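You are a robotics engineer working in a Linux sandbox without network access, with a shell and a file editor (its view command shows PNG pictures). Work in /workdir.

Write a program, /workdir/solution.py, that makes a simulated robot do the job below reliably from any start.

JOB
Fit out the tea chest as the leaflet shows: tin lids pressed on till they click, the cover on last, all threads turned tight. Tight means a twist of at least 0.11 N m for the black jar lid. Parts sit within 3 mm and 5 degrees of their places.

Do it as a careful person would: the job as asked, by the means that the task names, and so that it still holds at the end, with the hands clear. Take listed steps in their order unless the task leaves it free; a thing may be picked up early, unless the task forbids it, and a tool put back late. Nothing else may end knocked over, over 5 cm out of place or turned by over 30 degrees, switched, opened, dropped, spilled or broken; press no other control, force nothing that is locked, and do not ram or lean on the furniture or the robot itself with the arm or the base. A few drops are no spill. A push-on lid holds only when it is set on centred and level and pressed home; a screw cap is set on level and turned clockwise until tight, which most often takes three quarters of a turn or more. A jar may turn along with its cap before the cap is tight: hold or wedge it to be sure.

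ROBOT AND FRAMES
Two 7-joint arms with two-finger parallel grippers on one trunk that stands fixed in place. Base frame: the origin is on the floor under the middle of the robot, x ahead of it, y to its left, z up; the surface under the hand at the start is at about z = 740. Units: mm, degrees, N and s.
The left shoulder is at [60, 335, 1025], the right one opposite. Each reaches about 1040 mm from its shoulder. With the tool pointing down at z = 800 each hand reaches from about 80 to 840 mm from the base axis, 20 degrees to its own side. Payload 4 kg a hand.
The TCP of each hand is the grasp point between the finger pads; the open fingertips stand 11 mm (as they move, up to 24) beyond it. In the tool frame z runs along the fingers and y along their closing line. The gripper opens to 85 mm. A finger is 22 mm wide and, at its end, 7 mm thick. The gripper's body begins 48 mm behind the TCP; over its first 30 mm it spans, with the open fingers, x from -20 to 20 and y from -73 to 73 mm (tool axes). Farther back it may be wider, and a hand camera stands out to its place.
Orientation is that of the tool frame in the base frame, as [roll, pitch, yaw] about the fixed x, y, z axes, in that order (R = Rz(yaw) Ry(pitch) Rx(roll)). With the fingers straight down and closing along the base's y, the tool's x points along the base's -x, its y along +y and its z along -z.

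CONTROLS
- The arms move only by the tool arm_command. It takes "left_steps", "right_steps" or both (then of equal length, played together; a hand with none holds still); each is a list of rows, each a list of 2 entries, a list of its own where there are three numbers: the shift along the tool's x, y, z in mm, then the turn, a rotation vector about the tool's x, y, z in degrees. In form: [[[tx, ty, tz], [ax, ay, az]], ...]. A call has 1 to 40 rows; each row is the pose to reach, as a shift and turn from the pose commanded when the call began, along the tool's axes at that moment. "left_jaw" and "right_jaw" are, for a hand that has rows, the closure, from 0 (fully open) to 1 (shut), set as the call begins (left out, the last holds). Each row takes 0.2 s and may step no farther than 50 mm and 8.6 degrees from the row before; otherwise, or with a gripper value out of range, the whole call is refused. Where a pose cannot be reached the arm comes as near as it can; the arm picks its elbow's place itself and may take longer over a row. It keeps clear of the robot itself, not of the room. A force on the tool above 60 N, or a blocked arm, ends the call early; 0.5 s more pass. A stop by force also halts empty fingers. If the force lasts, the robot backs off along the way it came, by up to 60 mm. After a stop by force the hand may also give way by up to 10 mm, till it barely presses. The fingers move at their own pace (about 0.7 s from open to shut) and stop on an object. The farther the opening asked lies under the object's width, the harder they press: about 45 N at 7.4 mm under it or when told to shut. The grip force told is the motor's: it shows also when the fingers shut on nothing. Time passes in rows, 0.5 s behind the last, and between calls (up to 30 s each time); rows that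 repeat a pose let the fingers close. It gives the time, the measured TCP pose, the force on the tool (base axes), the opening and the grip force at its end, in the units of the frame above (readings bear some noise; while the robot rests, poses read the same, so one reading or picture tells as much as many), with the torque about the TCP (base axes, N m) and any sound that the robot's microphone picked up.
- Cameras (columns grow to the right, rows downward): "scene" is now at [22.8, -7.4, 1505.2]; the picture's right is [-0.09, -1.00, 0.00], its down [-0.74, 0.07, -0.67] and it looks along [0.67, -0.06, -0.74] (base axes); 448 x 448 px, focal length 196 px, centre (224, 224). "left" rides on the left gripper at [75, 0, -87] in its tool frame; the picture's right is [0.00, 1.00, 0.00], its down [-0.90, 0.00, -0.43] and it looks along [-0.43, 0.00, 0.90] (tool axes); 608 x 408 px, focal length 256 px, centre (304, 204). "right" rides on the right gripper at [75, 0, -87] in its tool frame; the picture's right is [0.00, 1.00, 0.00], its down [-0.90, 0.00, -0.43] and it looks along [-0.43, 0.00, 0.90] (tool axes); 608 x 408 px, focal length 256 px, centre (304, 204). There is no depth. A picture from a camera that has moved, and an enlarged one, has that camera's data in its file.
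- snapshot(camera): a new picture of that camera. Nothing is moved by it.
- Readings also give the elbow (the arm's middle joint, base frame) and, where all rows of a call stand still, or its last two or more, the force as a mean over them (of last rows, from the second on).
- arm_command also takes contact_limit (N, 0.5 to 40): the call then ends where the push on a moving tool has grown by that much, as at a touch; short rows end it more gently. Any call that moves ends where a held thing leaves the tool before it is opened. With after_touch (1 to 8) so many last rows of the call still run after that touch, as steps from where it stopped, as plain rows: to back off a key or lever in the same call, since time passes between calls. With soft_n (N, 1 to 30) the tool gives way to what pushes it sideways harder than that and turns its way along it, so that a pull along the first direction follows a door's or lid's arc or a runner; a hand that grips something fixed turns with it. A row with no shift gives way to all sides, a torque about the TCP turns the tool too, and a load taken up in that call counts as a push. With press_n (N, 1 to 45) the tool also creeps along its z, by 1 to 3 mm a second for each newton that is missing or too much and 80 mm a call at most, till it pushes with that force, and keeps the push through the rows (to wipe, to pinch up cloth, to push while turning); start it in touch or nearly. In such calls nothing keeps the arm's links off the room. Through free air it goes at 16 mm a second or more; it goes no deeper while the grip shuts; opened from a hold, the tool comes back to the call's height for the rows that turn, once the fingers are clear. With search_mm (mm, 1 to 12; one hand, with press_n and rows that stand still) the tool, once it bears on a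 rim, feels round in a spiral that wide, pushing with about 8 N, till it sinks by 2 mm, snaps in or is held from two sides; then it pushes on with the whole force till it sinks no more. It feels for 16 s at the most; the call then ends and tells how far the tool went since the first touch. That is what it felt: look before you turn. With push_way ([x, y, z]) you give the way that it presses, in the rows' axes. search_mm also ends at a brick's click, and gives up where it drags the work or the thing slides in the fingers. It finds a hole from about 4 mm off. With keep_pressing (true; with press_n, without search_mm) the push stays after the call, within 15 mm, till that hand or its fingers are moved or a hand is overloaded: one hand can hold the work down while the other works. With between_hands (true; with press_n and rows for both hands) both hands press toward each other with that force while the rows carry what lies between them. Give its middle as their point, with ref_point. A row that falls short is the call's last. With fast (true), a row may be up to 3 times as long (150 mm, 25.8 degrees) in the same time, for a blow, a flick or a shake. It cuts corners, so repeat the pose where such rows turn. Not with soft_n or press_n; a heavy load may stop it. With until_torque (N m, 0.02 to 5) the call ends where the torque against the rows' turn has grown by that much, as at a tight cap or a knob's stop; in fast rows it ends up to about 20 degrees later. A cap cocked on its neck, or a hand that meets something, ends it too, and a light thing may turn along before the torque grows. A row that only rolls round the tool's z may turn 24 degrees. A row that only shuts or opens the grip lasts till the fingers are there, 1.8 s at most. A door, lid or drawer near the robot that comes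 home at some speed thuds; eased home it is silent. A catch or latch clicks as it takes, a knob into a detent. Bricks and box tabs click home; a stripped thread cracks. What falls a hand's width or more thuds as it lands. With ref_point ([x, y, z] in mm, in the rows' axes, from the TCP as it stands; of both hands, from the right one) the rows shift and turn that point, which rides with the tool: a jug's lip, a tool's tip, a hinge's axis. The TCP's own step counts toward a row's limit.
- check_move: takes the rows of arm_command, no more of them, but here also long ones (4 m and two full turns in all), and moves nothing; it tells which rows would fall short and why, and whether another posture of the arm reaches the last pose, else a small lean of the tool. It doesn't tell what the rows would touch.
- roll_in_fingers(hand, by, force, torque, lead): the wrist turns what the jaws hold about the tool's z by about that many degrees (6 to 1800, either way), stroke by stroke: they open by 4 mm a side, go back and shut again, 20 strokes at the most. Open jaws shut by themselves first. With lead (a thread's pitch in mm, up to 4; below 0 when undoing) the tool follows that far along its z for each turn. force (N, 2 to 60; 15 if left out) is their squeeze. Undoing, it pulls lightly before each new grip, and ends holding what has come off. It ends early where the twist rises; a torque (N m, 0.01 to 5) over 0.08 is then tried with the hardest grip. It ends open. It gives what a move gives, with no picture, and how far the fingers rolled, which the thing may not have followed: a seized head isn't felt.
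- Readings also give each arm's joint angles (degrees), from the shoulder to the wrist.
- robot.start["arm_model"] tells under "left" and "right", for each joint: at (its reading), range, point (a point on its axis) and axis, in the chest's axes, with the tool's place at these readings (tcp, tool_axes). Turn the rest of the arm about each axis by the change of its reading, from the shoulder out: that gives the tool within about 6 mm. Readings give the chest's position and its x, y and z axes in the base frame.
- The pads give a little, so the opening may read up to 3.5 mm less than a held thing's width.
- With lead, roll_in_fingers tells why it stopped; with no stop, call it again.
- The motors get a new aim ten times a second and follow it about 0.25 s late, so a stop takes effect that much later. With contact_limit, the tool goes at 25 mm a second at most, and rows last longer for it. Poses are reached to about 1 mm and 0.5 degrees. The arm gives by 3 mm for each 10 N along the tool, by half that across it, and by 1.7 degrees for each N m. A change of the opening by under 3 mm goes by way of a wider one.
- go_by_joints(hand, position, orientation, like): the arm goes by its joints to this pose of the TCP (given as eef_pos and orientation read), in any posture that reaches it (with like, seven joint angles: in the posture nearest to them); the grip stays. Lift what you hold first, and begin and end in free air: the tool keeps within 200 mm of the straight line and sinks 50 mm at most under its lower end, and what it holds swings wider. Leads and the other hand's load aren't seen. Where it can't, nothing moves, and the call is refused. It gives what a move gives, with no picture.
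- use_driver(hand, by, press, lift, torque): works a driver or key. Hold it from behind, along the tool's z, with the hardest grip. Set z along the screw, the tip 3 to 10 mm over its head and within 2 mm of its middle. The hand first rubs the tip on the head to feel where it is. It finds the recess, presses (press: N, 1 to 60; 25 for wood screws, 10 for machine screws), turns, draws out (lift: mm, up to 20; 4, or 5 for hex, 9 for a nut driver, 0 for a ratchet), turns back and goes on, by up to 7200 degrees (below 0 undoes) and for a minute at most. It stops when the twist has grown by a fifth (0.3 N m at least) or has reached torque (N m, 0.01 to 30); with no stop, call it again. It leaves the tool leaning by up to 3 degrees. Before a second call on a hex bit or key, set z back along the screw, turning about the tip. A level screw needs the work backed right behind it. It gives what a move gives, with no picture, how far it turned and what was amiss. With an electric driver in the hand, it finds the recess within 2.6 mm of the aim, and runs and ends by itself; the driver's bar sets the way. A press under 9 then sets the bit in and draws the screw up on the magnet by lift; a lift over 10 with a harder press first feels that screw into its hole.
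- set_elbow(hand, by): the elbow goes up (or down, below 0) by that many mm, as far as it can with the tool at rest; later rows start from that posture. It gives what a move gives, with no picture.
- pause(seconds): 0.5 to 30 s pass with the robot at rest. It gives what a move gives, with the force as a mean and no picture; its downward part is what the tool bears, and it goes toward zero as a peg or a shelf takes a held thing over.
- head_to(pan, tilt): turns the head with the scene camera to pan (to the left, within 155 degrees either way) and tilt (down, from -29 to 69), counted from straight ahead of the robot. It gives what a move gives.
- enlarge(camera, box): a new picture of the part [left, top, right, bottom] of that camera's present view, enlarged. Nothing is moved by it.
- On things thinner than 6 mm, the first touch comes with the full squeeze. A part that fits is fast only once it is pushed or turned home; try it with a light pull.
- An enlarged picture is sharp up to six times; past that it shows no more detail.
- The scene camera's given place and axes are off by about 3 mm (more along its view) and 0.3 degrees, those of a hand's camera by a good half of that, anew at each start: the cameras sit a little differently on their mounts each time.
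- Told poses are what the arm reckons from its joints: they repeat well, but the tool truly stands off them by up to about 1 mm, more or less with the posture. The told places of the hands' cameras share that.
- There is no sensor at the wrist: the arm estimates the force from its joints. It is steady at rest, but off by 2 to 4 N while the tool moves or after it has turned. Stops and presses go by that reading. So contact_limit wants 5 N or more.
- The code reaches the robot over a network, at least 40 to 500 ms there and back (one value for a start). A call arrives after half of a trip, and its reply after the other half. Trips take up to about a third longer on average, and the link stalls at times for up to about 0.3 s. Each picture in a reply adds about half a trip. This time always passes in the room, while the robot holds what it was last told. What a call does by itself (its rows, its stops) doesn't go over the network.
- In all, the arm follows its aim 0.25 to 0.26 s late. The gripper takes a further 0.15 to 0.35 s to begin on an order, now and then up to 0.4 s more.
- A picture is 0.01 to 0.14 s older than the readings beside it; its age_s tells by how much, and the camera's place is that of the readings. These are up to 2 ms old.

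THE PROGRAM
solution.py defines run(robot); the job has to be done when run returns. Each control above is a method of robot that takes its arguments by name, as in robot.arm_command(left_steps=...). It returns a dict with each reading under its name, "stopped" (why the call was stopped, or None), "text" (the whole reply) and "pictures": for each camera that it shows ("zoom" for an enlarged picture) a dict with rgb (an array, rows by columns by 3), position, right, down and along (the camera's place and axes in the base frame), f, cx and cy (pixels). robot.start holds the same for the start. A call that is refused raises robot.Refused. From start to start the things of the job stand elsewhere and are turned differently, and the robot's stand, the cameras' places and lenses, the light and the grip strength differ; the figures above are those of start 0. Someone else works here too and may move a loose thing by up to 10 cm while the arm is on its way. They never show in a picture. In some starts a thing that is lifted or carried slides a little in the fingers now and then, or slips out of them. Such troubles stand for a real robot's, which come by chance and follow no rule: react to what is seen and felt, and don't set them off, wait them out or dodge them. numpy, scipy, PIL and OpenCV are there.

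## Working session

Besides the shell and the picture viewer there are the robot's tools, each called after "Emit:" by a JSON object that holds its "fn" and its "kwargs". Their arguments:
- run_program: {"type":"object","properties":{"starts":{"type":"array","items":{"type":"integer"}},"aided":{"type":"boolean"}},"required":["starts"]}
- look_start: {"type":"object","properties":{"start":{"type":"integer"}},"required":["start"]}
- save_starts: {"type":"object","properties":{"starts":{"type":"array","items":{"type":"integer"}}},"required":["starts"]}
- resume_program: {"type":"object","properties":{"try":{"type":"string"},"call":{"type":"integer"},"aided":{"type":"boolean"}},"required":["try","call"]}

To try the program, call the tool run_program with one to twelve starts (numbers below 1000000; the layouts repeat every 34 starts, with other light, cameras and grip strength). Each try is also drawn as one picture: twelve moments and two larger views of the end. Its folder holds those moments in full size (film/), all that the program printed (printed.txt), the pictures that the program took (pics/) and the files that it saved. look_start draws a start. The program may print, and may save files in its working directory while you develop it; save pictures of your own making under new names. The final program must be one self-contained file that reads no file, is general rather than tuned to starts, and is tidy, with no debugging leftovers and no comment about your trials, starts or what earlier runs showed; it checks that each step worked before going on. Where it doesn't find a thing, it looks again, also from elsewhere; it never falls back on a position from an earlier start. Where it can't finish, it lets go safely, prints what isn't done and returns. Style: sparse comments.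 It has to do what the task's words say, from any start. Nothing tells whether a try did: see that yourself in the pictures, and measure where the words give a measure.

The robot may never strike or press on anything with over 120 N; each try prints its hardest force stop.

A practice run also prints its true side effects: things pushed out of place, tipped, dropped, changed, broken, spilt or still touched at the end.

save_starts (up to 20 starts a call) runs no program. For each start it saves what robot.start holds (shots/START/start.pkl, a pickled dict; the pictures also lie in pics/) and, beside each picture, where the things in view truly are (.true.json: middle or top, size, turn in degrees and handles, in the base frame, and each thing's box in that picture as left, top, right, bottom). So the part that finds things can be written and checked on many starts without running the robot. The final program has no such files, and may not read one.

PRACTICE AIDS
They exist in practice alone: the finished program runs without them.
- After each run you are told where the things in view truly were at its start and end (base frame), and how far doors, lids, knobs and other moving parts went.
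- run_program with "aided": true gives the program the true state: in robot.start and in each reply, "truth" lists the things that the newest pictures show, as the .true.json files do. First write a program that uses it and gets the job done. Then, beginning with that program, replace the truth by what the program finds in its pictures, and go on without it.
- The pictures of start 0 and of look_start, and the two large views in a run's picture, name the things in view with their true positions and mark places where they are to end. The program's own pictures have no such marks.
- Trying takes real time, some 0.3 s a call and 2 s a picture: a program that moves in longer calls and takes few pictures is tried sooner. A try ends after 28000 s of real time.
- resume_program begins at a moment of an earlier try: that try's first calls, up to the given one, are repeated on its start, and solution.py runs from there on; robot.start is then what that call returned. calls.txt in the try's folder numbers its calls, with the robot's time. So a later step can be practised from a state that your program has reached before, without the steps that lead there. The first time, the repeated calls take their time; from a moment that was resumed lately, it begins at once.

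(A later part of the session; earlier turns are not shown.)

View /workdir/runs/053_start63/film.png

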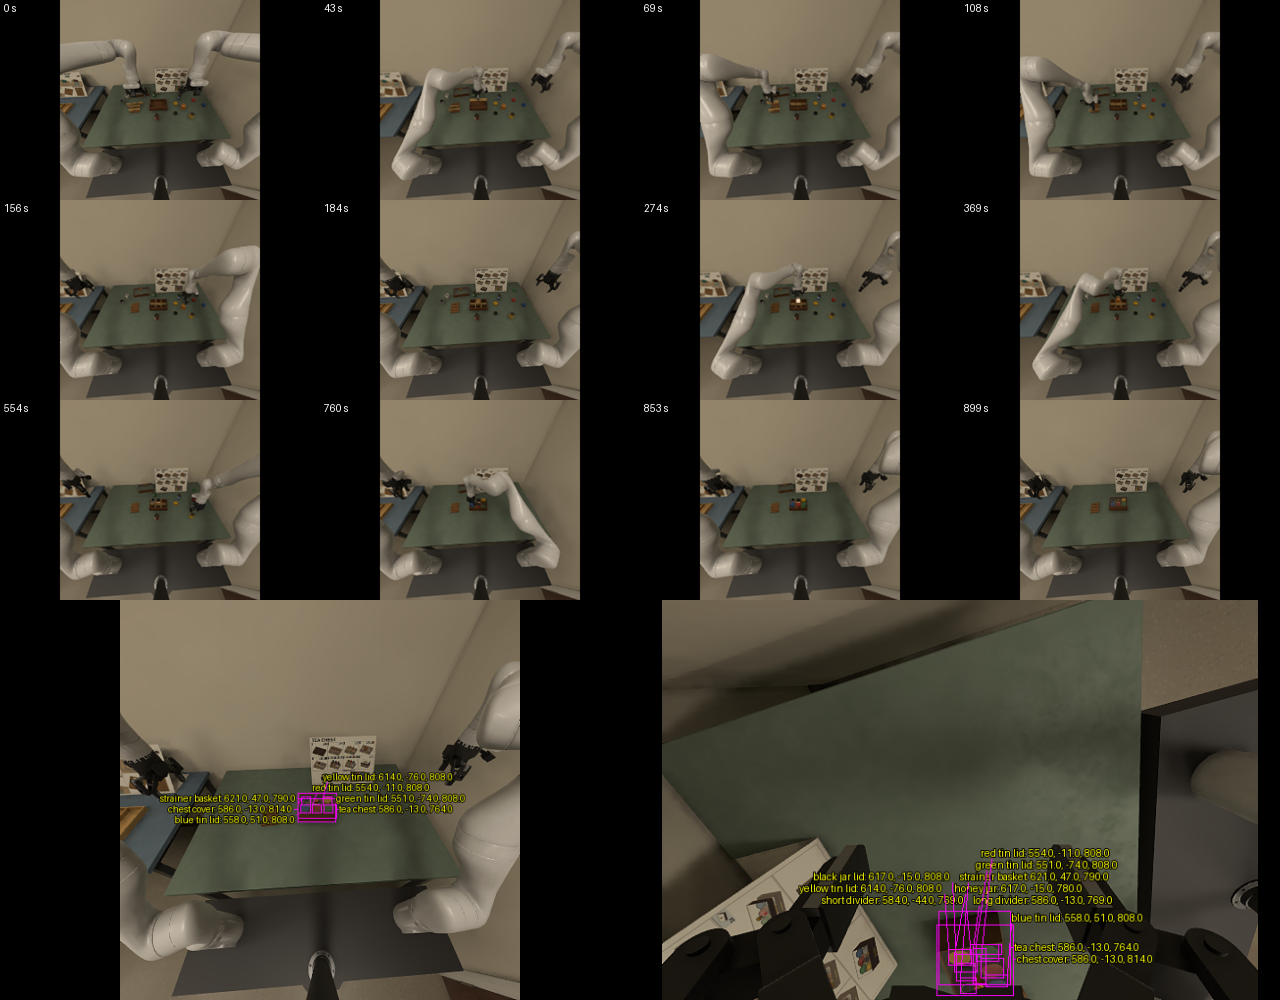

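```bash
cd /workdir && sed -n 520,1000p solution.py
```

```text
    @property
    def roll(self):
        return -self.sign * self.read('joint angles')[6]

    @property
    def rest(self):
        """A pose out of the other arm's way and of the head's view."""
        yaw = 180 + 25 * self.sign + np.clip(self.roll, -130, 130)
        return frame(480, min(530, self.leeway) * self.sign, 1080) @ tool_pose(yaw)

    @property
    def ready(self):
        """A pose in free air, from which the hand can swing round."""
        return frame(0, -300 * self.sign, -90) @ self.rest

    def posture(self, pose):
        """With the elbow up: the wrist's distance from the shoulder, its bend and its roll."""
        line = wrist(pose) - self.shoulder
        stretch = norm(line)
        line /= stretch
        span = min(stretch, UPPER_ARM + FOREARM)
        cos = min(1.0, max(-1.0, (FOREARM ** 2 + span ** 2 - UPPER_ARM ** 2) / (2 * FOREARM * span)))
        forearm = cos * line - math.sqrt(1 - cos ** 2) * unit([0, 0, 1] - line[2] * line)
        x, y, z = forearm @ pose[:3, :3]
        return stretch, math.degrees(math.acos(min(1.0, z))), math.degrees(math.atan2(y, x))

    def swing(self, pose):
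        """How far the upper arm leans out. Where it stands straight up, the shoulder may turn over."""
        line = wrist(pose) - self.shoulder
        cos = (UPPER_ARM ** 2 + line @ line - FOREARM ** 2) / (2 * UPPER_ARM * norm(line))
        return math.degrees(math.acos(unit(line)[2]) - math.acos(min(1.0, cos)))

    def strain(self, pose, slack=0):
        """A cost for coming near the arm's limits; infinite beyond them."""
        stretch, bend, roll = self.posture(pose)
        across = -self.sign * wrist(pose)[1]
        if max(290 - stretch, stretch - REACH, 14 - bend, bend - 112, abs(roll) - 166, across - 240) > slack:
            return math.inf
        return (max(0, stretch - 690) / 4 + max(0, abs(roll) - 135) / 6 + max(0, 30 - bend, bend - 100) / 3
                + max(0, 15 - self.swing(pose)) + max(0, across - 150) / 10)

    def winding(self, pose, roll=None):
        """The hand's yaw, counted so that the last joint can turn from any one value to any other."""
        if roll is None:
            roll = self.posture(pose)[2]
        about = bearing(wrist(pose) - self.shoulder) + 180 + roll
        return about + wrap(heading(pose @ DOWN) - about)

    def turn_to(self, goal):
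        return self.winding(goal) - self.winding(self.aim, self.roll)

    def effort(self, goal):
        return abs(self.turn_to(goal)) / 60 + min(4, apart(self.aim, goal) / 100)

    def offer(self, pose):
        """A cost for meeting the other hand in a pose, coming from the arm's own side."""
        if lean(pose) > 100 or self.sign * pose[1, 2] > 0.05:
            return math.inf
        return max(self.strain(pose), self.strain(pose @ frame(z=-BACK))) + lean(pose) / 10 + 10 * abs(pose[0, 2])

    def rows_clear(self, poses):
        """How many poses come before the elbow swings out sideways; the joints turn no more than they must."""
        model, joints = self.robot.start['arm_model'][self.side], self.read('joint angles')
        limit = max(self.leeway, self.sign * self.read('elbow')[1] + 20)
        for row, pose in enumerate([*poses, poses[-1]]):
            link, points, axes = frame(z=self.shoulder[2]), [], []
            for point, axis, turn in zip(np.array(model['point']), np.array(model['axis']), joints - model['at']):
                points.append(apply(link, point))
                axes.append(link[:3, :3] @ axis)
                link = link @ twist([*point, *axis * turn]) @ frame(*-point)
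            if self.sign * points[3][1] > limit:
                return row - 1
            tool = link @ rigid(np.transpose(model['tool_axes']), model['tcp'])
            rates = np.hstack(np.array([np.radians(np.cross(axes, tool[:3, 3] - points)), axes]) @ tool[:3, :3])
            joints += untwist(inv(tool) @ pose) @ np.linalg.pinv(rates, 0.002)
        return len(poses)

    def raise_elbow(self):
        self.reply = self.robot.set_elbow(hand=self.side, by=150)
        self.aim = self.pose
        if self.reply['stopped']:
            raise Halted(self)

    def play(self, poses, opening=None, **options):
        """Command a run of poses. Returns whether it ran to its end."""
        if opening is not None:
            options[f'{self.side}_jaw'] = float(np.clip(1 - opening / FULL_OPENING, 0, 1))
        while poses:
            batch = poses[:40]
            if self.rows_clear(batch) < len(batch):
                self.raise_elbow()
                batch = batch[:max(3, self.rows_clear(batch))]
            poses = poses[len(batch):]
            steps = [untwist(inv(self.aim) @ pose).reshape(2, 3).tolist() for pose in batch]
            self.reply = self.robot.arm_command(**{f'{self.side}_steps': steps}, **options)
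            self.sounds += str(self.reply.get('heard', ''))
            cut_short = self.reply['stopped'] or 'out of reach' in self.reply['text']
            # The commanded pose is known only by reckoning, so it is drawn toward the measured one.
            doubt = 1 if cut_short else min(1, norm(steps[-1][0]) / 90)
            self.aim = batch[-1] @ twist(doubt * untwist(inv(batch[-1]) @ self.pose))
            if cut_short:
                return False
        return True

    def glide(self, legs, step=42.0, dwell=0, **options):
        """Go through the (pose, rough turn) legs, easing in and out of each."""
        poses, start = [], self.aim
        for goal, turn in legs:
            turn += wrap(heading(goal @ DOWN) - heading(start @ DOWN) - turn)
            probe = sweep(start, goal, turn, np.linspace(0, 1, 9))
            moves = np.array([untwist(inv(a) @ b) for a, b in zip(probe, probe[1:])])
            rows = 8 * max(norm(moves[:, :3], axis=1).max() / step, norm(moves[:, 3:], axis=1).max() / 8.2)
            pace = np.r_[.3, .7, np.ones(max(0, math.ceil(rows - 2))), .7, .3] if rows > .4 else np.ones(1)
            poses += sweep(start, goal, turn, np.cumsum(pace) / pace.sum())
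            start = goal
        return self.play(poses + poses[-1:] * dwell, **options)

    def reach_for(self, goal, **options):
        return self.glide([(goal, 0)], **options)

    def move(self, goal, **options):
        if not self.reach_for(goal, **options):
            raise Halted(self)

    def settle(self, goal):
        """A short move that also makes up for how far the arm is off its last aim."""
        self.aim = frame(*(self.pose - self.aim)[:2, 3]) @ self.aim
        self.move(goal, dwell=1)

    def lower(self, depth, force, step=4.0):
        """Go straight down till something is felt. Returns whether it was."""
        return not self.reach_for(raised(self.aim, -depth), step=step, contact_limit=force)

    def holds(self, width):
        return -4.5 < self.opening - width < 3 and self.read('finger_force') > 5

    def jaws(self, opening):
        self.play([self.aim], opening)

    def roll_load(self, angle):
        """Turn a cap along its thread. Returns how far it went and whether it came up tight."""
        self.reply = self.robot.roll_in_fingers(hand=self.side, by=angle, torque=0.16, lead=math.copysign(3, angle))
        self.aim = self.pose
        return abs(self.reply['fingers rolled']), 'torque asked' in str(self.reply['stopped'])

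    def swing_to(self, goal):
        """Go by the joints, so as to end with the elbow up."""
        stretch, bend, roll = self.posture(goal)
        if abs(roll - self.roll) > 120:
            self.play([self.aim @ frame(yaw=turn) for turn in np.linspace(0, 0.7 * (self.roll - roll), 32)])
        way, swing = bearing(wrist(goal) - self.shoulder), self.swing(goal)
        elbow = math.degrees(math.acos((stretch ** 2 - UPPER_ARM ** 2 - FOREARM ** 2) / (2 * UPPER_ARM * FOREARM)))
        hand = goal[:3, 2] @ Rotation.from_euler('yz', [swing + elbow, way], degrees=True).as_matrix()
        like = [-self.sign * way, swing, 0, elbow, self.sign * bearing(hand), bend, -self.sign * roll]
        angles = Rotation.from_matrix(goal[:3, :3]).as_euler('xyz', degrees=True)
        self.reply = self.robot.go_by_joints(hand=self.side, position=goal[:3, 3].tolist(),
                                             orientation=angles.tolist(), like=like)
        self.aim = self.pose
        if self.reply['stopped']:
            raise Halted(self)

    def unwind(self):
        """Bring the elbow back up, if it has wandered off."""
        joints = self.read('joint angles')
        if min(joints[1], joints[5]) < 5 or abs(joints[2]) > 50:
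            self.swing_to(frame(y=-150 * self.sign) @ self.aim)
            self.move(self.rest)


# ---------------------------------------------------------------- pictures and edge models

MOUNT = rigid(np.array([[0, 1, 0], [-.90259, 0, -.43051], [-.43051, 0, .90259]]).T, [75, 0, -87])


def camera_pose(picture):
    left, _, right = np.linalg.svd(np.array([picture[axis] for axis in ('right', 'down', 'along')], float).T)
    return rigid(left @ right, picture['position'])


def sample(image, pixels):
    return cv2.remap(image, np.float32(pixels), None, cv2.INTER_LINEAR, borderMode=cv2.BORDER_REPLICATE)


class View:
    """A picture, its camera's pose and, for a hand camera, the hand that shows in it."""

    def __init__(self, picture, pose=None, tool=None, opening=0.0):
        self.rgb = np.float32(picture['rgb'])
        self.pose = camera_pose(picture) if pose is None else pose
        self.eye = self.pose[:3, 3]
        self.focal = picture['f']
        self.centre = np.array([picture['cx'], picture['cy']]) - 0.5
        self.tool = tool
        self.hand = [] if tool is None else [(tool, gripper(opening)[3:] + [Block(20, 40, -80, -54)])]

    def project(self, points):
        local = (points - self.eye) @ self.pose[:3, :3]
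        return self.centre + self.focal * local[..., :2] / local[..., 2:].clip(1)

    def colours(self, pixels):
        return sample(self.rgb, pixels)

    def frames(self, points):
        pixels = self.project(points)
        return ((pixels > 2) & (pixels < np.array(self.rgb.shape[1::-1]) - 3)).all(-1)

    def sees(self, points, bodies=()):
        near = self.eye + unit(points - self.eye) * norm(points - self.eye, axis=1, keepdims=True).clip(0, 190)
        return self.frames(points) & unhidden(points, self.eye, bodies) & unhidden(near, self.eye, self.hand, 0.2)


def unhidden(points, eye, bodies, margin=1.5):
    rays = points[:, None] + unit(eye - points)[:, None] * np.arange(4, 190, 3.0)[:, None]
    return distance(bodies, rays).min(1) > margin


def edge_model(shape, eye):
    """The edges that show from an eye given in the shape's frame: points, directions, contrasts."""
    loops = [(loop, contrast) for loop, contrast in shape.loops
             if np.cross(loop[1] - loop[0], loop[2] - loop[1]) @ (eye - loop[0]) > 0]
    if shape.hull:
        points, contrast = shape.hull
        rays = (points - eye) @ facing(eye - points.mean(0))
        flat = rays[:, :2] / -rays[:, 2:]
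        loops.append((points[cv2.convexHull(np.float32(flat * 1000), returnPoints=False).ravel()], contrast))
    parts = [np.zeros((3, 0, 3))]
    for loop, contrast in loops:
        points, ways = beads(loop, 3.0)
        parts.append(np.stack([points, ways, np.tile(contrast, (len(points), 1))]))
    return np.concatenate(parts, 1)


def group_model(members, eye):
    """The same for several (pose, shape) that may hide each other."""
    parts = []
    for pose, shape in members:
        points, ways, contrasts = edge_model(shape, apply(inv(pose), eye))
        edges = np.stack([apply(pose, points), ways @ pose[:3, :3].T, contrasts])
        others = [(p, s.blocks) for p, s in members if p is not pose]
        parts.append(edges[:, unhidden(edges[0], eye, others) & unhidden(edges[0], eye, [(pose, shape.blocks)], -2.5)])
    return np.concatenate(parts, 1)


class Edges:
    """The edge strength in a picture, on lines across the edges of a model."""

    def __init__(self, view, points, ways, contrasts, reach):
        self.view, self.points = view, points
        self.pixels = view.project(points)
        along = unit(view.project(points + 0.1 * ways) - self.pixels)
        self.normals = np.c_[-along[:, 1], along[:, 0]]
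        self.scale = view.focal / ((points - view.eye) @ view.pose[:3, 2])
        pixel = 1 / np.median(self.scale)
        self.step = max(0.5 * pixel, 0.12)
        self.count = int(reach / self.step) + 2
        offsets = np.arange(-self.count - 6, self.count + 7) * self.step
        lines = self.pixels[:, None] + (self.normals * self.scale[:, None])[:, None] * offsets[:, None]
        profile = 12 + np.mean([view.colours(lines + k * along[:, None]) for k in range(-2, 3)], 0)
        level = ndimage.gaussian_filter1d(profile, 2.5 / self.step, axis=1, mode='nearest')
        drop = (-5 * ndimage.gaussian_filter1d(profile, 2, axis=1, order=1) / level)[:, 6:-6]
        self.strength = np.where(contrasts.any(1)[:, None], (drop * contrasts[:, None]).sum(2),
                                 0.6 * norm(drop, axis=2)).clip(0)

    def slopes(self, pivot):
        """How far each edge moves outward for each of the six motions of the pivot frame."""
        moved = [self.view.project(apply(pivot @ twist(0.1 * axis) @ inv(pivot), self.points)) for axis in np.eye(6)]
        return 10 * ((np.array(moved) - self.pixels) * self.normals).sum(2).T / self.scale[:, None]

    def support(self, pivot, motions):
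        """The share of the model that lies on edges after each of the motions."""
        votes = ndimage.maximum_filter1d(self.strength / (self.strength + 0.12), 1 + 2 * int(0.5 / self.step), 1)
        slopes, shares = self.slopes(pivot), []
        for batch in np.array_split(motions, 1 + len(motions) // 4000):
            cells = np.rint(batch @ slopes.T / self.step + self.count).astype(int).clip(0, 2 * self.count)
            shares.append(votes[np.arange(len(votes)), cells].mean(1))
        return np.concatenate(shares)

    def nearest(self, spread):
        """The offset and the strength of the best edge close to each point."""
        offsets = np.arange(-self.count, self.count + 1) * self.step
        strength = self.strength
        peaks = (strength[:, 1:-1] >= strength[:, :-2]) & (strength[:, 1:-1] >= strength[:, 2:])
        best = 1 + (peaks * strength[:, 1:-1] / (1 + (offsets[1:-1] / spread) ** 2)).argmax(1)
        rows = np.arange(len(best))
        before, peak, after = (strength[rows, best + k] for k in (-1, 0, 1))
        fraction = (0.5 * (after - before) / (2 * peak - before - after + 1e-9)).clip(-1, 1)
        return offsets[best] + fraction * self.step, peak * peaks[rows, best - 1]


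@dataclass
class Match:
    pose: np.ndarray
    share: float = 0.0      # of the edge points in sight that lie on an edge
    count: int = 0          # edge points in sight

    def __bool__(self):
        return bool(self.count >= 20 and self.share > 0.37 + 1.5 / math.sqrt(self.count))


def align(views, model, pose, pivot, search, doubt, bodies=()):
    """Move a model onto the edges in some views.

    The motions are those of the pivot frame: search gives the range to be tried
    for each of the six, doubt how far each may plausibly be off.
    """
    def place(motion):
        return pivot @ twist(motion) @ inv(pivot) @ pose

    def in_sight(at):
        models = {view: model(apply(inv(at), view.eye)) for view in views}
        models = {view: parts[:, view.sees(apply(at, parts[0]), bodies)] for view, parts in models.items()}
        return {view: parts for view, parts in models.items() if parts.shape[1] >= 12}

    def edges(at, models, reach):
        return [Edges(view, apply(at, points), ways @ at[:3, :3].T, contrasts, reach)
                for view, (points, ways, contrasts) in models.items()]

    models = in_sight(pose)
    if not models:
        return Match(pose)
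    slopes = np.concatenate([lines.slopes(pivot) for lines in edges(pose, models, 1)])
    spans = abs(slopes).max(0) * search
    trials = grid(*(np.linspace(-r, r, 1 + 2 * math.ceil(span)) for r, span in zip(search, spans)))
    wide = edges(pose, models, (abs(slopes) @ search).max() + 1)
    votes = np.mean([lines.support(pivot, trials) for lines in wide], 0)
    motion = trials[np.argmax(votes - 0.01 * norm(trials / np.maximum(search, 1), axis=1))]

    models = in_sight(place(motion))
    if not models:
        return Match(pose)
    stiffness = np.diag(1 / np.maximum(doubt, 1e-3) ** 2)
    grain = max(1.0, wide[0].step / 0.3)
    for spread in grain * np.array([1.0, 0.6, 0.4, 0.3]):
        near = edges(place(motion), models, 2.5 * spread)
        offsets, strength = np.concatenate([lines.nearest(2 * spread) for lines in near], 1)
        slopes, change = np.concatenate([lines.slopes(pivot) for lines in near]), np.zeros(6)
        for _ in range(4):
            misfit = offsets - slopes @ change
            weights = 6 * strength / (strength + 0.12) / (1 + (misfit / (0.6 * spread)) ** 2) ** 2
            change = np.linalg.solve(slopes.T * weights @ slopes + stiffness,
                                     slopes.T * weights @ offsets - stiffness @ motion)
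        motion = motion + change
    hits = (abs(offsets - slopes @ change) < 0.5 * grain) & (strength > 0.05)
    return Match(place(motion), hits.mean(), len(hits))


def match_level(view, members, pose, reach, turn, bodies):
    """Find a group of things within reach and turn of a pose, at its height and tilt."""
    found = align([view], lambda eye: group_model(members, eye), pose, frame(*pose[:3, 3], heading(pose)),
                  np.array([reach, reach, 0, 0, 0, turn]), np.array([reach, reach, 3, 0, 0, turn]), bodies)
    # A lens that is a little off makes things seem shifted along the camera's axis.
    axis = view.pose[:3, 2]
    found.pose = frame(*axis * (pose - found.pose)[2, 3] / axis[2]) @ found.pose
    return found


def finger_edges(opening):
    rows = []
    for side in (-1, 1):
        inner, outer = side * opening / 2, side * (opening / 2 + 6.8)
        rows += [([-10.6, inner, z], [0, 0, side]) for z in np.linspace(-22, 5, 14)]
        rows += [([x, inner, 11], [side, 0, 0]) for x in np.linspace(-7, 7, 10)]
        rows += [([11, outer, z], [0, 0, side]) for z in np.linspace(0, 7, 6)]
        rows += [([11, inner + side * y, 8], [0, 1, 0]) for y in np.linspace(1.9, 5.4, 6)]
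    return np.array([(point, way, ANY) for point, way in rows], float).transpose(1, 0, 2)


class HandCamera:
    """Gives views that are true to the arm's readings; the open fingers show how the camera sits."""

    def __init__(self, arm):
        self.arm, self.lens = arm, arm.robot.start['pictures'][arm.side]
        self.offset = arm.pose[:3, 3] - (camera_pose(self.lens) @ inv(MOUNT))[:3, 3]
        self.mount, self.trusted = MOUNT, False
        self.finger_views = [View(self.lens, MOUNT)]

    def calibrate(self):
        """Fit the fingers in one more picture, so that no one background can mislead."""
        edges, views = finger_edges(85.2), self.finger_views
        views.append(View(take(self.arm.robot, self.arm.side, box_round(views[0], edges[0] * [1, 1.2, 1], 3)), MOUNT))
        found = align(views, lambda eye: edges, np.eye(4), MOUNT,
                      np.array([5, 5, 9, 0, 0, 0]), np.array([3, 3, 5, 0, 0, 0]))
        if found.share > 0.7:
            self.mount = inv(found.pose) @ MOUNT
        self.trusted = found.share > 0.85 or len(views) > 4

    def look(self, points=None):
        """A view, enlarged on the points if any are given."""
        arm = self.arm
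        if not self.trusted and arm.opening > FULL_OPENING - 0.5:
            self.calibrate()
        box = None if points is None else box_round(View(self.lens, arm.pose @ self.mount), points, 3.5)
        picture = take(arm.robot, arm.side, box)
        tool = frame(*self.offset) @ camera_pose(picture) @ inv(MOUNT)
        return View(picture, tool @ self.mount, tool, arm.opening)


def box_round(view, points, zoom):
    """The part of a picture that holds the points, enlarged by zoom at the most."""
    size = np.array(view.rgb.shape[1::-1])
    pixels = view.project(points).clip(0, size)
    half = size / 2 * np.clip((np.ptp(pixels, axis=0) / size).max(), 1 / zoom, 1)
    middle = ((pixels.min(0) + pixels.max(0)) / 2).clip(half, size - half)
    return None if half[0] > 0.42 * size[0] else [int(v) for v in np.r_[middle - half, middle + half]]


def take(robot, camera, box=None):
    if box is None:
        return robot.snapshot(camera=camera)['pictures'][camera]
    return robot.enlarge(camera=camera, box=box)['pictures']['zoom']


# ---------------------------------------------------------------- finding things by their colours

SPOTS = grid(range(260, 1070, 6), range(-780, 780, 6), [TABLE]).reshape(135, 260, 3)


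def panorama(robot):
    """The table as the head sees it, pieced together from enlarged pictures."""
    whole = View(take(robot, 'scene'))
    size = len(whole.rgb)
    pixels = whole.project(grid((280, 1120), (-760, 760), (TABLE, TABLE + 70))).clip(0, size)
    side = int(np.ptp(pixels[:, 0]) / 3)
    rows = min(3, math.ceil(np.ptp(pixels[:, 1]) / side))
    left, top = int(pixels[:, 0].min()), int(min(pixels[:, 1].min(), size - rows * side))
    tiles = [[take(robot, 'scene', [x, y, x + side, y + side]) for x in range(left, left + 3 * side, side)]
             for y in range(top, top + rows * side, side)]
    return View(dict(tiles[0][0], rgb=np.vstack([np.hstack([tile['rgb'] for tile in row]) for row in tiles])))


def table_colour(view, rgb, bodies):
    """The table's colour all over a view, as a smooth fit."""
    size = np.array(rgb.shape[1::-1])

    def terms(pixels):
        u, v = (pixels / size - 0.5).T
        return np.stack([u * 0 + 1, u, v, u * u, u * v, v * v], 1)

    points = grid(range(300, 960, 14), range(-540, 540, 14), [TABLE])
    points = points[view.frames(points)]
    pixels = view.project(points[view.sees(points, bodies)])
    if len(pixels) < 20:
        raise Trouble('the table is not in sight')
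    logs = np.log(sample(rgb, pixels[None])[0])
    fit = np.median(logs, 0)
    for limit in (0.12, 0.08, 0.06, 0.05):
        off = logs - fit
        bare = (np.ptp(off, axis=1) < limit) & (abs(off.mean(1)) < 4 * limit)
        rows = terms(pixels[bare])
        weights = np.linalg.solve(rows.T @ rows + np.diag([1e-6, .1, .1, .1, .1, .1]), rows.T @ logs[bare])
        fit = terms(pixels) @ weights
    coarse = terms(grid(np.arange(.5, 16), np.arange(.5, 16))[:, ::-1] / 16 * size) @ weights
    return cv2.resize(np.float32(np.exp(coarse)).reshape(16, 16, 3), tuple(size))


def within(values, limits, softness):
    return (0.5 + np.minimum(values - limits[0], limits[1] - values) / softness).clip(0, 1)


class Survey:
    """Finds things in a view by laying their patches of paint over it."""

    def __init__(self, view, bodies=()):
        self.view = view
        rgb = cv2.GaussianBlur(view.rgb, (0, 0), 0.9) + 2
        red, green, blue = cv2.split(rgb / table_colour(view, rgb, bodies))
        brightness = (red + green + blue) / 3
        saturation = np.hypot(red - green, green - blue) / brightness
        hue = np.degrees(np.arctan2(green - blue, red - green))
        self.maps = {}
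        for paint, (hues, saturations, brightnesses) in PAINTS.items():
            middle = sum(hues) / 2
            self.maps[paint] = cv2.GaussianBlur(
                within(middle + wrap(hue - middle), hues, 5) * within(brightness, brightnesses, 0.3 * brightness)
                * within(saturation, saturations, 0.03 + 0.2 * saturation), (0, 0), 1)
        for pose, blocks in view.hand:
            for block in blocks:
                self.explain(apply(pose, block.skin()))
        self.plain = {paint: image.copy() for paint, image in self.maps.items()}

    def explain(self, points):
```

```bash
cd /workdir && sed -n 1000,1450p solution.py
```

```text
    def explain(self, points):
        """Leave the outline round the points out of further searches."""
        outline = cv2.convexHull(np.int32(self.view.project(points)))
        for paint, image in self.maps.items():
            cv2.fillConvexPoly(image, outline, 0.7 if paint == 'table' else 0.15)

    def rate(self, shape, places):
        """How well the shape fits at each (x, y, yaw), from 0 to 1."""
        rating = np.ones(len(places))
        for yaw in np.unique(places[:, 2]):
            rows = places[:, 2] == yaw
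            pose = frame(z=TABLE + shape.foot, yaw=yaw)
            for patch in shape.patches:
                points = apply(pose, patch.points) + (places[rows] * [1, 1, 0])[:, None]
                facing = ((self.view.eye - points) * (patch.normals @ pose[:3, :3].T)).sum(2) > 0
                shown = abs(patch.absent - sample(self.maps[patch.paint], self.view.project(points)))
                rating[rows] *= (shown * facing * self.view.frames(points)).sum(1) / facing.sum(1).clip(1)
        return np.sqrt(rating)

    def fill(self, shape, clouds):
        """How well the outline of each cloud of points fits round the shape's paints, from 0 to 1."""
        ways = circle(1, 0, 16) @ facing(self.view.eye - clouds.mean((0, 1))).T
        corners = np.take_along_axis(clouds, (clouds @ ways.T).argmax(1)[..., None], 1)
        legs = np.roll(corners, -1, 1) - corners
        outward = unit(ways + np.roll(ways, -1, 0))
        weights = np.tile(norm(np.cross(legs, np.cross(ways[0], ways[4])), axis=2), 3)
        rim = np.concatenate([corners + share * legs for share in (1 / 6, 3 / 6, 5 / 6)], 1)
        outward = np.tile(outward, (3, 1))

        def shown(points, paints):
            pixels = self.view.project(points)
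            return np.average(np.max([sample(self.plain[paint], pixels) for paint in paints], 0), 1, weights)

        own = {patch.paint for patch in shape.patches} - {'table'} | ({'grey'} if shape.label else set())
        inside = shown(rim - 2.5 * outward, own) + shown((rim + clouds.mean(1)[:, None]) / 2, own) / 2
        return (inside + shown(rim - 4 * outward, [shape.coat])) / 2.5 * (1 - shown(rim + 3 * outward, [shape.coat]))

    def share(self, paint_map, height, width):
        """How much of a paint shows round each of the spots."""
        points = SPOTS + [0, 0, height]
        shown = sample(paint_map, self.view.project(points)) * self.view.frames(points)
        return ndimage.uniform_filter(shown, math.ceil(width / 6), mode='nearest')

    def table_top(self):
        """Which of the spots lie on the table."""
        regions = ndimage.label(self.share(self.maps['table'], 0, 40) > 0.7)[0]
        bare = np.uint8(regions == 1 + np.bincount(regions.ravel(), minlength=2)[1:].argmax())
        if bare.any():
            cv2.fillConvexPoly(bare, cv2.convexHull(cv2.findNonZero(bare)), 1)
        return ndimage.binary_erosion(bare)

    def find(self, shape, area):
        """The pose in an area where a shape fits best, and how well it does."""
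        points = shape.patches[0].points
        share = self.share(self.maps[shape.paint], shape.foot + points[:, 2].mean(), np.ptp(points[:, 0]))
        spots = SPOTS[area & (share > 0.12)][:, :2]
        if not len(spots):
            return None, 0.0
        places = np.concatenate([np.c_[spots, np.full(len(spots), yaw)] for yaw in range(0, shape.period or 1, 9)])
        near = grid(*[np.linspace(-4, 4, 7)] * 2, np.linspace(-6, 6, 9) if shape.period else [0])
        places = (places[np.argsort(-self.rate(shape, places))[:6], None] + near).reshape(-1, 3)
        rating = self.rate(shape, places)
        best = places[rating.argmax()]
        x, y, yaw = places[(rating >= 0.98 * rating.max()) & (norm(places - best, axis=1) < 8)].mean(0)
        return frame(x, y, TABLE + shape.foot, yaw), rating.max()


def tumbled(surveys, shape, spot, bodies):
    """Poses of a shape's middle near a spot, at any tilt, in which it fills the outline of its paints."""
    random = np.random.default_rng(0)
    hull = shape.hull[0][::1 + len(shape.hull[0]) // 64] - shape.middle

    def rate(turns, places):
        points = hull @ turns.as_matrix().transpose(0, 2, 1)
        places[:, 2] = places[:, 2].clip(TABLE - points[..., 2].min(1), TABLE + 130)
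        fills = [survey.fill(shape, points + places[:, None]) for survey in surveys]
        return np.prod(fills, 0) ** (1 / len(surveys)) * (distance(bodies, places + [0, 0, 6]) > 0)

    turns, places = Rotation.random(6000, random), spot + random.normal(0, 12 + shape.radius / 4, (6000, 3))
    if shape is COVER:      # too flat to fall over
        turns = Rotation.from_euler('xyz', random.normal(0, [0.2, 0.2, 9], (6000, 3)))
    best = np.argsort(-rate(turns, places))[:40]
    for spread in np.geomspace(12, 1, 24):
        best = np.repeat(best, 25)
        steps = random.normal(0, spread, (1000, 6)) * np.tile(np.linspace(0, 1, 25), 40)[:, None]
        turns = turns[best] * Rotation.from_rotvec(steps[:, 3:] / [max(25, *hull[:, 1]), shape.radius, shape.radius])
        places = places[best] + steps[:, :3]
        rating = rate(turns, places)
        best = rating.reshape(40, 25).argmax(1) + np.arange(0, 1000, 25)
    poses = []
    for k in best[np.argsort(-rating[best])]:
        pose = rigid(turns[k].as_matrix(), places[k])
        if rating[k] > 0.33 and all(apart(pose, p) > 8 or abs(pose[:3, 2] @ p[:3, 2]) < 0.97 for p in poses):
            poses.append(pose)
    return poses[:4]


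def match_fallen(views, shape, middles, bodies):
    """The best match of a shape at any of these poses of its middle, any way up."""
    flips = [(0, 0)] + [(180, 0)] * (shape is not COVER) + [(90, 0), (-90, 0), (0, 90), (0, -90)] * (shape is JAR)
    angle = 100 / shape.radius
    search = np.array([shape.radius / 10, 2, shape.height / 8,
                       16 if shape.foot else 5, angle, angle * bool(shape.period)])
    model = partial(group_model, [(frame(), replace(shape, loops=shape.loops + shape.marks))])
    slack, best = np.array([1, 1, 1, 0, 0, 0]), Match(None)
    least = 0.55 if shape.height > 20 else 0.76
    for middle, flip in product(middles, flips):
        pose = middle @ twist([0, 0, 0, *flip, 0]) @ frame(*-shape.middle)
        for share in (1, 0.6):
            pose = align(views, model, pose, pose @ frame(*shape.middle), share * search, 2 * search, bodies).pose
        checks = [align([view], model, pose, frame(), slack, slack, bodies) for view in views]
        count = sum(check.count for check in checks)
        found = Match(pose, sum(check.share * check.count for check in checks) / max(1, count), count)
        clear = distance(bodies, apply(pose, shape.middle) + [0, 0, 5]) > 0
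        if clear and found.count * (found.share - least) > best.count * (best.share - least):
            best = found
    return best


def rested(shape, pose):
    """The pose put right where it is nearly upright, or nearly on the table."""
    if tilt(pose) < 4:
        pose = frame(*apply(pose, shape.middle) - shape.middle, heading(pose))
    for level in (TABLE, TABLE + shape.foot):
        if shape.underside(pose) < level + 4:
            return raised(pose, level - shape.underside(pose))
    return pose


class LabelReading:
    """Gathers from several views which way a label faces, as a turn from its thing's -y."""

    def __init__(self, label):
        points, ways = beads(label.outline, 1.5)
        self.columns = np.stack([points + along * ways + [0, 0, height] for along, height in label.probes], 1)
        self.normals = np.cross(ways, [0, 0, 1])
        self.turns = np.arange(0, 360, label.step)
        angles = np.degrees(np.arctan2(points[:, 0], -points[:, 1]))
        self.covers = abs(wrap(angles - self.turns[:, None])) < label.half_angle
        self.votes = np.zeros(len(self.turns))
        self.hint = np.zeros(len(self.turns))   # votes from afar, which only tell where to look

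    def poll(self, view, pose, bodies):
        columns, normals = apply(pose, self.columns), self.normals @ pose[:3, :3].T
        sight = view.eye - columns[:, 0]
        seen = ((unit(sight) * normals).sum(1) > 0.15) & ((unit(sight * [1, 1, 0]) * normals).sum(1) > 0.35)
        for points in columns.transpose(1, 0, 2):
            seen &= view.sees(points, bodies)
        logs = np.log(8 + sample(cv2.GaussianBlur(view.rgb, (0, 0), 0.8), view.project(columns)))
        contrast = (logs[:, :2].mean(1) - logs[:, 2:].mean(1)).max(1)
        return self.covers @ (seen * ((contrast - 0.35) / 0.2).clip(-1, 1))

    @property
    def likely(self):
        return self.votes > self.votes.max() - 1.5

    @property
    def way(self):
        best = self.turns[self.votes.argmax()]
        return best + wrap(self.turns[self.likely] - best).mean()

    @property
    def sure(self):
        return abs(wrap(self.turns[self.likely] - self.turns[self.votes.argmax()])).max() < 7

    def worth(self, direction):
        """How much a look from a direction in the thing's frame would tell."""
        odds = np.average(self.covers, 0, self.likely * np.exp(self.hint / 9))
        return odds * (1 - odds) @ (self.normals @ direction).clip(0) ** 3


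# ---------------------------------------------------------------- planning

CRUISE = TABLE + 125        # of an empty hand's TCP
CARRY = TABLE + 88          # of a carried thing's underside
MEETING = (500, 0, TABLE + 230)
LEANS = (0, 5, -5, 10, -10, 15, -15, 20, -20, 25, -25, 30, -30, 35, -35, 40, -40, 46, -46, 52, -52)
ROOM, RELEASE = 14, 6       # how much wider than a part the fingers go to take it and to leave it


@dataclass(eq=False)
class Grasp:
    pose: np.ndarray            # of the tool in the part's frame
    width: float
    cost: float = 0


@dataclass
class Plan:
    cost: float = math.inf
    arm: Arm = None
    grasp: Grasp = None
    goal: np.ndarray = None     # where the part is to be left
    room: float = ROOM


def grasps(shape, leans=LEANS):
    """The ways to take a part by its top."""
    low, high = shape.grip
    for angle, side in product(leans, shape.sides):
        beyond = ((high - low) / 2 - 9 * math.sin(math.radians(abs(angle)))) / math.cos(math.radians(angle))
        pose = frame(z=(low + high) / 2) @ tool_pose(side, angle) @ frame(z=beyond - fingertip(shape.width))
        yield Grasp(pose, shape.width)


def pinches(shape):
    """The ways to take a fallen part from any side: across its body or across its ends."""
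    body = shape.blocks[0]
    spans = [(frame(z=body.high / 2, yaw=side), 2 * body.b, 0) for side in shape.sides]
    spans += [(twist([0, 0, shape.height / 2, angle, 0, 0]), shape.height, 10) for angle in (90, -90)]
    shifts = (-48, 48) if body.a > 60 else (0,)
    for (span, width, cost), x, angle, beyond in product(spans, shifts, range(0, 360, 15), (10, 5, 2)):
        if width + ROOM < FULL_OPENING:
            pose = frame(x) @ span @ tool_pose(0, angle) @ frame(z=beyond - fingertip(width))
            yield Grasp(pose, width, cost + 10 - beyond)


def same_hold(tool, other):
    tips = apply(tool, [0, 0, 15]) - apply(other, [0, 0, 15])
    return norm(tips) < 15 and abs(tool[:3, 1] @ other[:3, 1]) > 0.85 and tool[:3, 2] @ other[:3, 2] > 0.9


def over(tool):
    return raised(tool, max(0, CRUISE - tool[2, 3]))


def aside(tool, way):
    """The pose shifted level toward its camera's side."""
    return frame(*way * unit(tool[:2, 0])) @ tool


class Planner:
    """Chooses grasps that an arm can reach and that keep the hand clear of what stands round."""

    def __init__(self, arms, shape, options=None):
        self.arms, self.shape, self.options = arms, shape, list(options or grasps(shape))

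    def coster(self, place, room, bodies, slack=0):
        near = [body for body in bodies if distance([body], place[:3, 3]) < 260]
        rise = CARRY - self.shape.underside(place)

        def cost(arm, tool, width):
            strain = max(arm.strain(tool, slack), arm.strain(over(raised(tool, rise)), slack))
            if strain == math.inf or apply(tool, hand_skin(width))[:, 2].min() < TABLE + 1:
                return math.inf
            gap = distance(near, apply(tool, np.r_[hand_skin(width + room), fingertips(width)])).min()
            return strain + 40 / gap if gap > 0.8 else math.inf
        return cost

    def ranked(self, *places):
        """The grasps that don't lean too far at any of the places, with their costs, the cheapest first."""
        leans = [(max(lean(place @ grasp.pose) for place in places), grasp) for grasp in self.options]
        return sorted(((angle + grasp.cost, grasp) for angle, grasp in leans if angle < 56), key=lambda pair: pair[0])

    def best(self, start, bodies, goal, neighbours, turns, room=ROOM):
        taking, leaving = self.coster(start, room, bodies), self.coster(goal, RELEASE, neighbours)
        best = Plan()
        for (price, grasp), arm in product(self.ranked(start, goal), self.arms):
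            if price >= best.cost:
                break
            first = start @ grasp.pose
            price += taking(arm, first, grasp.width) + arm.effort(first)
            for end in (goal @ frame(yaw=turn) for turn in turns if price < best.cost):
                cost = price + abs(arm.winding(end @ grasp.pose) - arm.winding(first)) / 60
                if cost < best.cost:
                    cost += leaving(arm, end @ grasp.pose, grasp.width)
                if cost < best.cost:
                    best = Plan(cost, arm, grasp, end, room)
        return best

    def berth(self, arm, grasp, spots, bodies):
        """The pose at one of the spots in which an arm can best leave a part that it holds."""
        for spot, turns in spots:
            cost = self.coster(spot, RELEASE, bodies)
            costs = {turn: cost(arm, spot @ frame(yaw=turn) @ grasp.pose, grasp.width) for turn in turns}
            if min(costs.values()) < math.inf:
                return spot @ frame(yaw=min(costs, key=costs.get))
        raise Trouble('no free spot is in reach')

    def relay(self, start, bodies):
        """Plans for one hand to take a fallen part and hold it out, and for the other to take it by its top."""
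        taking = self.coster(start, ROOM, bodies)
        firsts = [Plan(price + taking(arm, start @ grasp.pose, grasp.width), arm, grasp)
                  for (price, grasp), arm in product(self.ranked(start), self.arms)]
        for first in sorted((plan for plan in firsts if plan.cost < math.inf), key=lambda plan: plan.cost):
            second = min(self.meetings(first), key=lambda plan: plan.cost, default=Plan())
            if second.cost < math.inf:
                return first, second
        return Plan(), Plan()

    def meetings(self, first):
        taker = next(arm for arm in self.arms if arm is not first.arm)
        hand = [(first.grasp.pose, gripper(first.grasp.width + ROOM))]
        tools = [frame(*MEETING) @ tool_pose(*angles) for angles in grid(range(0, 360, 30), range(-90, 91, 45))]
        tools = [tool for tool in tools if taker.offer(tool) < math.inf]
        for grasp in grasps(self.shape, (0, 25, -25)):
            gap = distance(hand, apply(grasp.pose, hand_skin(grasp.width + ROOM))).min()
            for tool in tools if gap > 5 else ():
                place = tool @ inv(grasp.pose)
                cost = lean(grasp.pose) + 150 / gap + taker.offer(tool) + first.arm.offer(place @ first.grasp.pose)
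                yield Plan(cost, taker, grasp, place)


# ---------------------------------------------------------------- keeping track of the table

class Bench:
    """Knows where the things are, and moves the hands about to see them."""

    def __init__(self, robot):
        self.robot = robot
        self.arms = [Arm(robot, side) for side in ('left', 'right')]
        self.cameras = {arm: HandCamera(arm) for arm in self.arms}
        self.chest, self.parts = kit()
        self.area = None            # the spots where things can stand
        self.fixtures = []          # the leaflet, the dividers' rack, and fences that keep the hands off the room
        self.head_error = frame()
        self.arm = None             # the arm at work; the other rests
        self.load = None            # the thing in its fingers
        self.width = 0              # of what the fingers hold
        self.held = None            # that thing's pose in the tool frame
        self.seen = None            # the same, as the camera last made it out
        self.origin = None          # where it can be put back
        self.chest_moved = False

    def bodies(self, *left_out):
        things = [t for t in (self.chest, *self.parts) if t.pose is not None and t not in (self.load, *left_out)]
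        return [t.body for t in things] + self.fixtures

    def travel(self, arm, goal, opening=None):
        if self.arm not in (None, arm):
            self.park()
        self.arm = arm
        if lean(arm.aim) > STEEP:
            arm.swing_to(arm.ready)
        start, skin = over(arm.aim), hand_skin(FULL_OPENING)
        if self.load:
            start, skin = arm.aim, np.r_[skin, apply(self.held, self.load.shape.skin)]
        turn, routes = arm.turn_to(goal), []
        for out, back in ((0, 0), (100, 0), (0, 100), (100, 100), (200, 0), (0, 200), (200, 200)):
            legs = [(start, 0), (frame(-out) @ start, 0), (frame(-back) @ goal, turn), (goal, 0)]
            poses = sweep(legs[1][0], *legs[2], np.linspace(0, 1, 25)[1:-1])
            gap = distance(self.fixtures, np.array([apply(pose, skin) for pose in poses])).min()
            stretch, bend, roll = np.array([arm.posture(pose) for pose in poses]).T
            awkward = max(0, 280 - stretch.min(), stretch.max() - REACH - 4, 10 - bend.min(), bend.max() - 114,
                          abs(roll).max() - 178, 12 - min(map(arm.swing, poses)))
            routes.append((max(0, 20 - gap) * 3 + awkward + (out + back) / 100, legs))
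        if not arm.glide(min(routes, key=lambda route: route[0])[1], opening=opening, dwell=1):
            raise Halted(arm)

    def park(self):
        if self.arm:
            self.travel(self.arm, self.arm.rest, FULL_OPENING)
            self.arm.unwind()
        self.arm = None

    def close_views(self):
        for arm, (x, y) in product(self.arms, ((690, 380), (630, 90))):
            self.travel(arm, frame(x, y * arm.sign, 1000) @ tool_pose(180), FULL_OPENING)
            yield self.look()

    def survey(self, closely=False, afresh=False):
        """Find all loose things with the head and, if asked, with the hands; at first where they last stood."""
        self.park()
        view = panorama(self.robot)
        view.eye += self.head_error[:3, 3]
        surveys = [Survey(view)]
        if self.area is None:
            self.map_table(surveys[0])
        if closely:
            surveys += [Survey(close, self.bodies()) for close in self.close_views()]

        def find(shape, least, area):
            pose, rating = max((survey.find(shape, area) for survey in surveys), key=lambda found: found[1])
            if rating > least:
                return pose

        def explain(*things):
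            for survey in surveys:
                survey.explain(np.concatenate([apply(t.pose, t.shape.skin) for t in things]))

        loose = sorted((t for t in self.parts if not t.placed), key=lambda t: t.shape in (CAP, STRAINER))
        if self.chest.pose is None or self.chest_moved:
            pose = find(CHEST, 0.36, self.area)
            if pose is None:
                raise Lost(self.chest)
            if self.chest.pose is None:
                self.chest.pose, self.chest.reading = pose, LabelReading(CHEST.label)
            self.shift(self.chest, pose @ frame(yaw=180 * (pose[:3, 0] @ self.chest.pose[:3, 0] < 0)))
            self.chest_moved = False
        explain(self.chest, *(t for t in self.parts if t.placed))
        searches = [(t, 0.5, norm(SPOTS[..., :2] - t.pose[:2, 3], axis=2) < 12)
                    for t in loose if t.pose is not None and t.dropped is None and not afresh]
        searches += [(t, least, self.area) for least, t in product((0.7, 0.36), loose)]
        for thing in loose:
            thing.pose = None
        for thing, least, area in searches:
            if thing.pose is None:
                thing.pose = find(thing.shape, least, area)
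                if thing.pose is not None:
                    explain(thing)
        for thing in loose:
            if thing.shape.label and thing.pose is not None:
                thing.reading = LabelReading(thing.shape.label)
                thing.reading.hint = thing.reading.poll(view, thing.pose, self.bodies(thing))
        return surveys

    def map_table(self, survey):
        area = survey.table_top()
        foot, rating = survey.find(LEAFLET, area)
        if rating < 0.4:
            raise Trouble('the table with the leaflet is not in sight')
        self.area = area & (distance([(foot, [Block(300, 210, 0, 9, x=300)])], SPOTS) > 18)
        self.fixtures = [(foot @ twist([0, 0, 0, 0, 30, 0]), [Block(30, 216, 0, 305, x=22)])]
        for arm in self.arms:
            edge = max(arm.sign * SPOTS[area][:, 1])
            arm.leeway = edge - 30
            self.fixtures.append((frame(y=arm.sign * (edge + 105)), [Block(2000, 500, 0, 2000, y=arm.sign * 500)]))

    def look(self, shape=None, pose=None, margin=10):
        if shape is None:
            return self.cameras[self.arm].look()
        return self.cameras[self.arm].look((apply(pose, shape.skin)[:, None] + circle(margin, 0, 4)).reshape(-1, 3))

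    def shift(self, thing, pose):
        """Take a new pose for a thing; what is fitted to it goes along."""
        change = pose @ inv(thing.pose)
        for other in [thing] + [t for t in self.parts if t.placed and thing in (self.chest, t.base)]:
            other.pose = change @ other.pose

    def match(self, thing, reach, turn, view=None):
        """Find a thing within reach and turn of its pose; the chest is sought with all it holds."""
        view = view or self.look(thing.shape, thing.pose, reach + 3)
        group = [thing] + [t for t in self.parts if t.placed and thing is self.chest]
        members = [(inv(thing.pose) @ t.pose, t.looks) for t in group]
        load = [(view.tool @ self.held, self.load.shape.blocks)] if self.load else []
        turn *= bool(thing.shape.period or 1 < tilt(thing.pose) < 179)
        return match_level(view, members, thing.pose, reach, turn, self.bodies(*group) + load)

    def refine(self, thing, reach, turn, view=None):
        found = self.match(thing, reach, turn, view)
        found.share += 0.08 * (apart(found.pose, thing.pose) < reach / 4)   # it is just where it should be
        if found:
            self.shift(thing, found.pose)
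        return bool(found)

    def sight(self, thing, reach, turn, view=None):
        if not self.refine(thing, reach, turn, view):
            raise Lost(thing)

    def viewpoint(self, thing, eyes=None):
        """The arm and the pose for a look at a thing: at its label if that is sought, and away from earlier eyes."""
```

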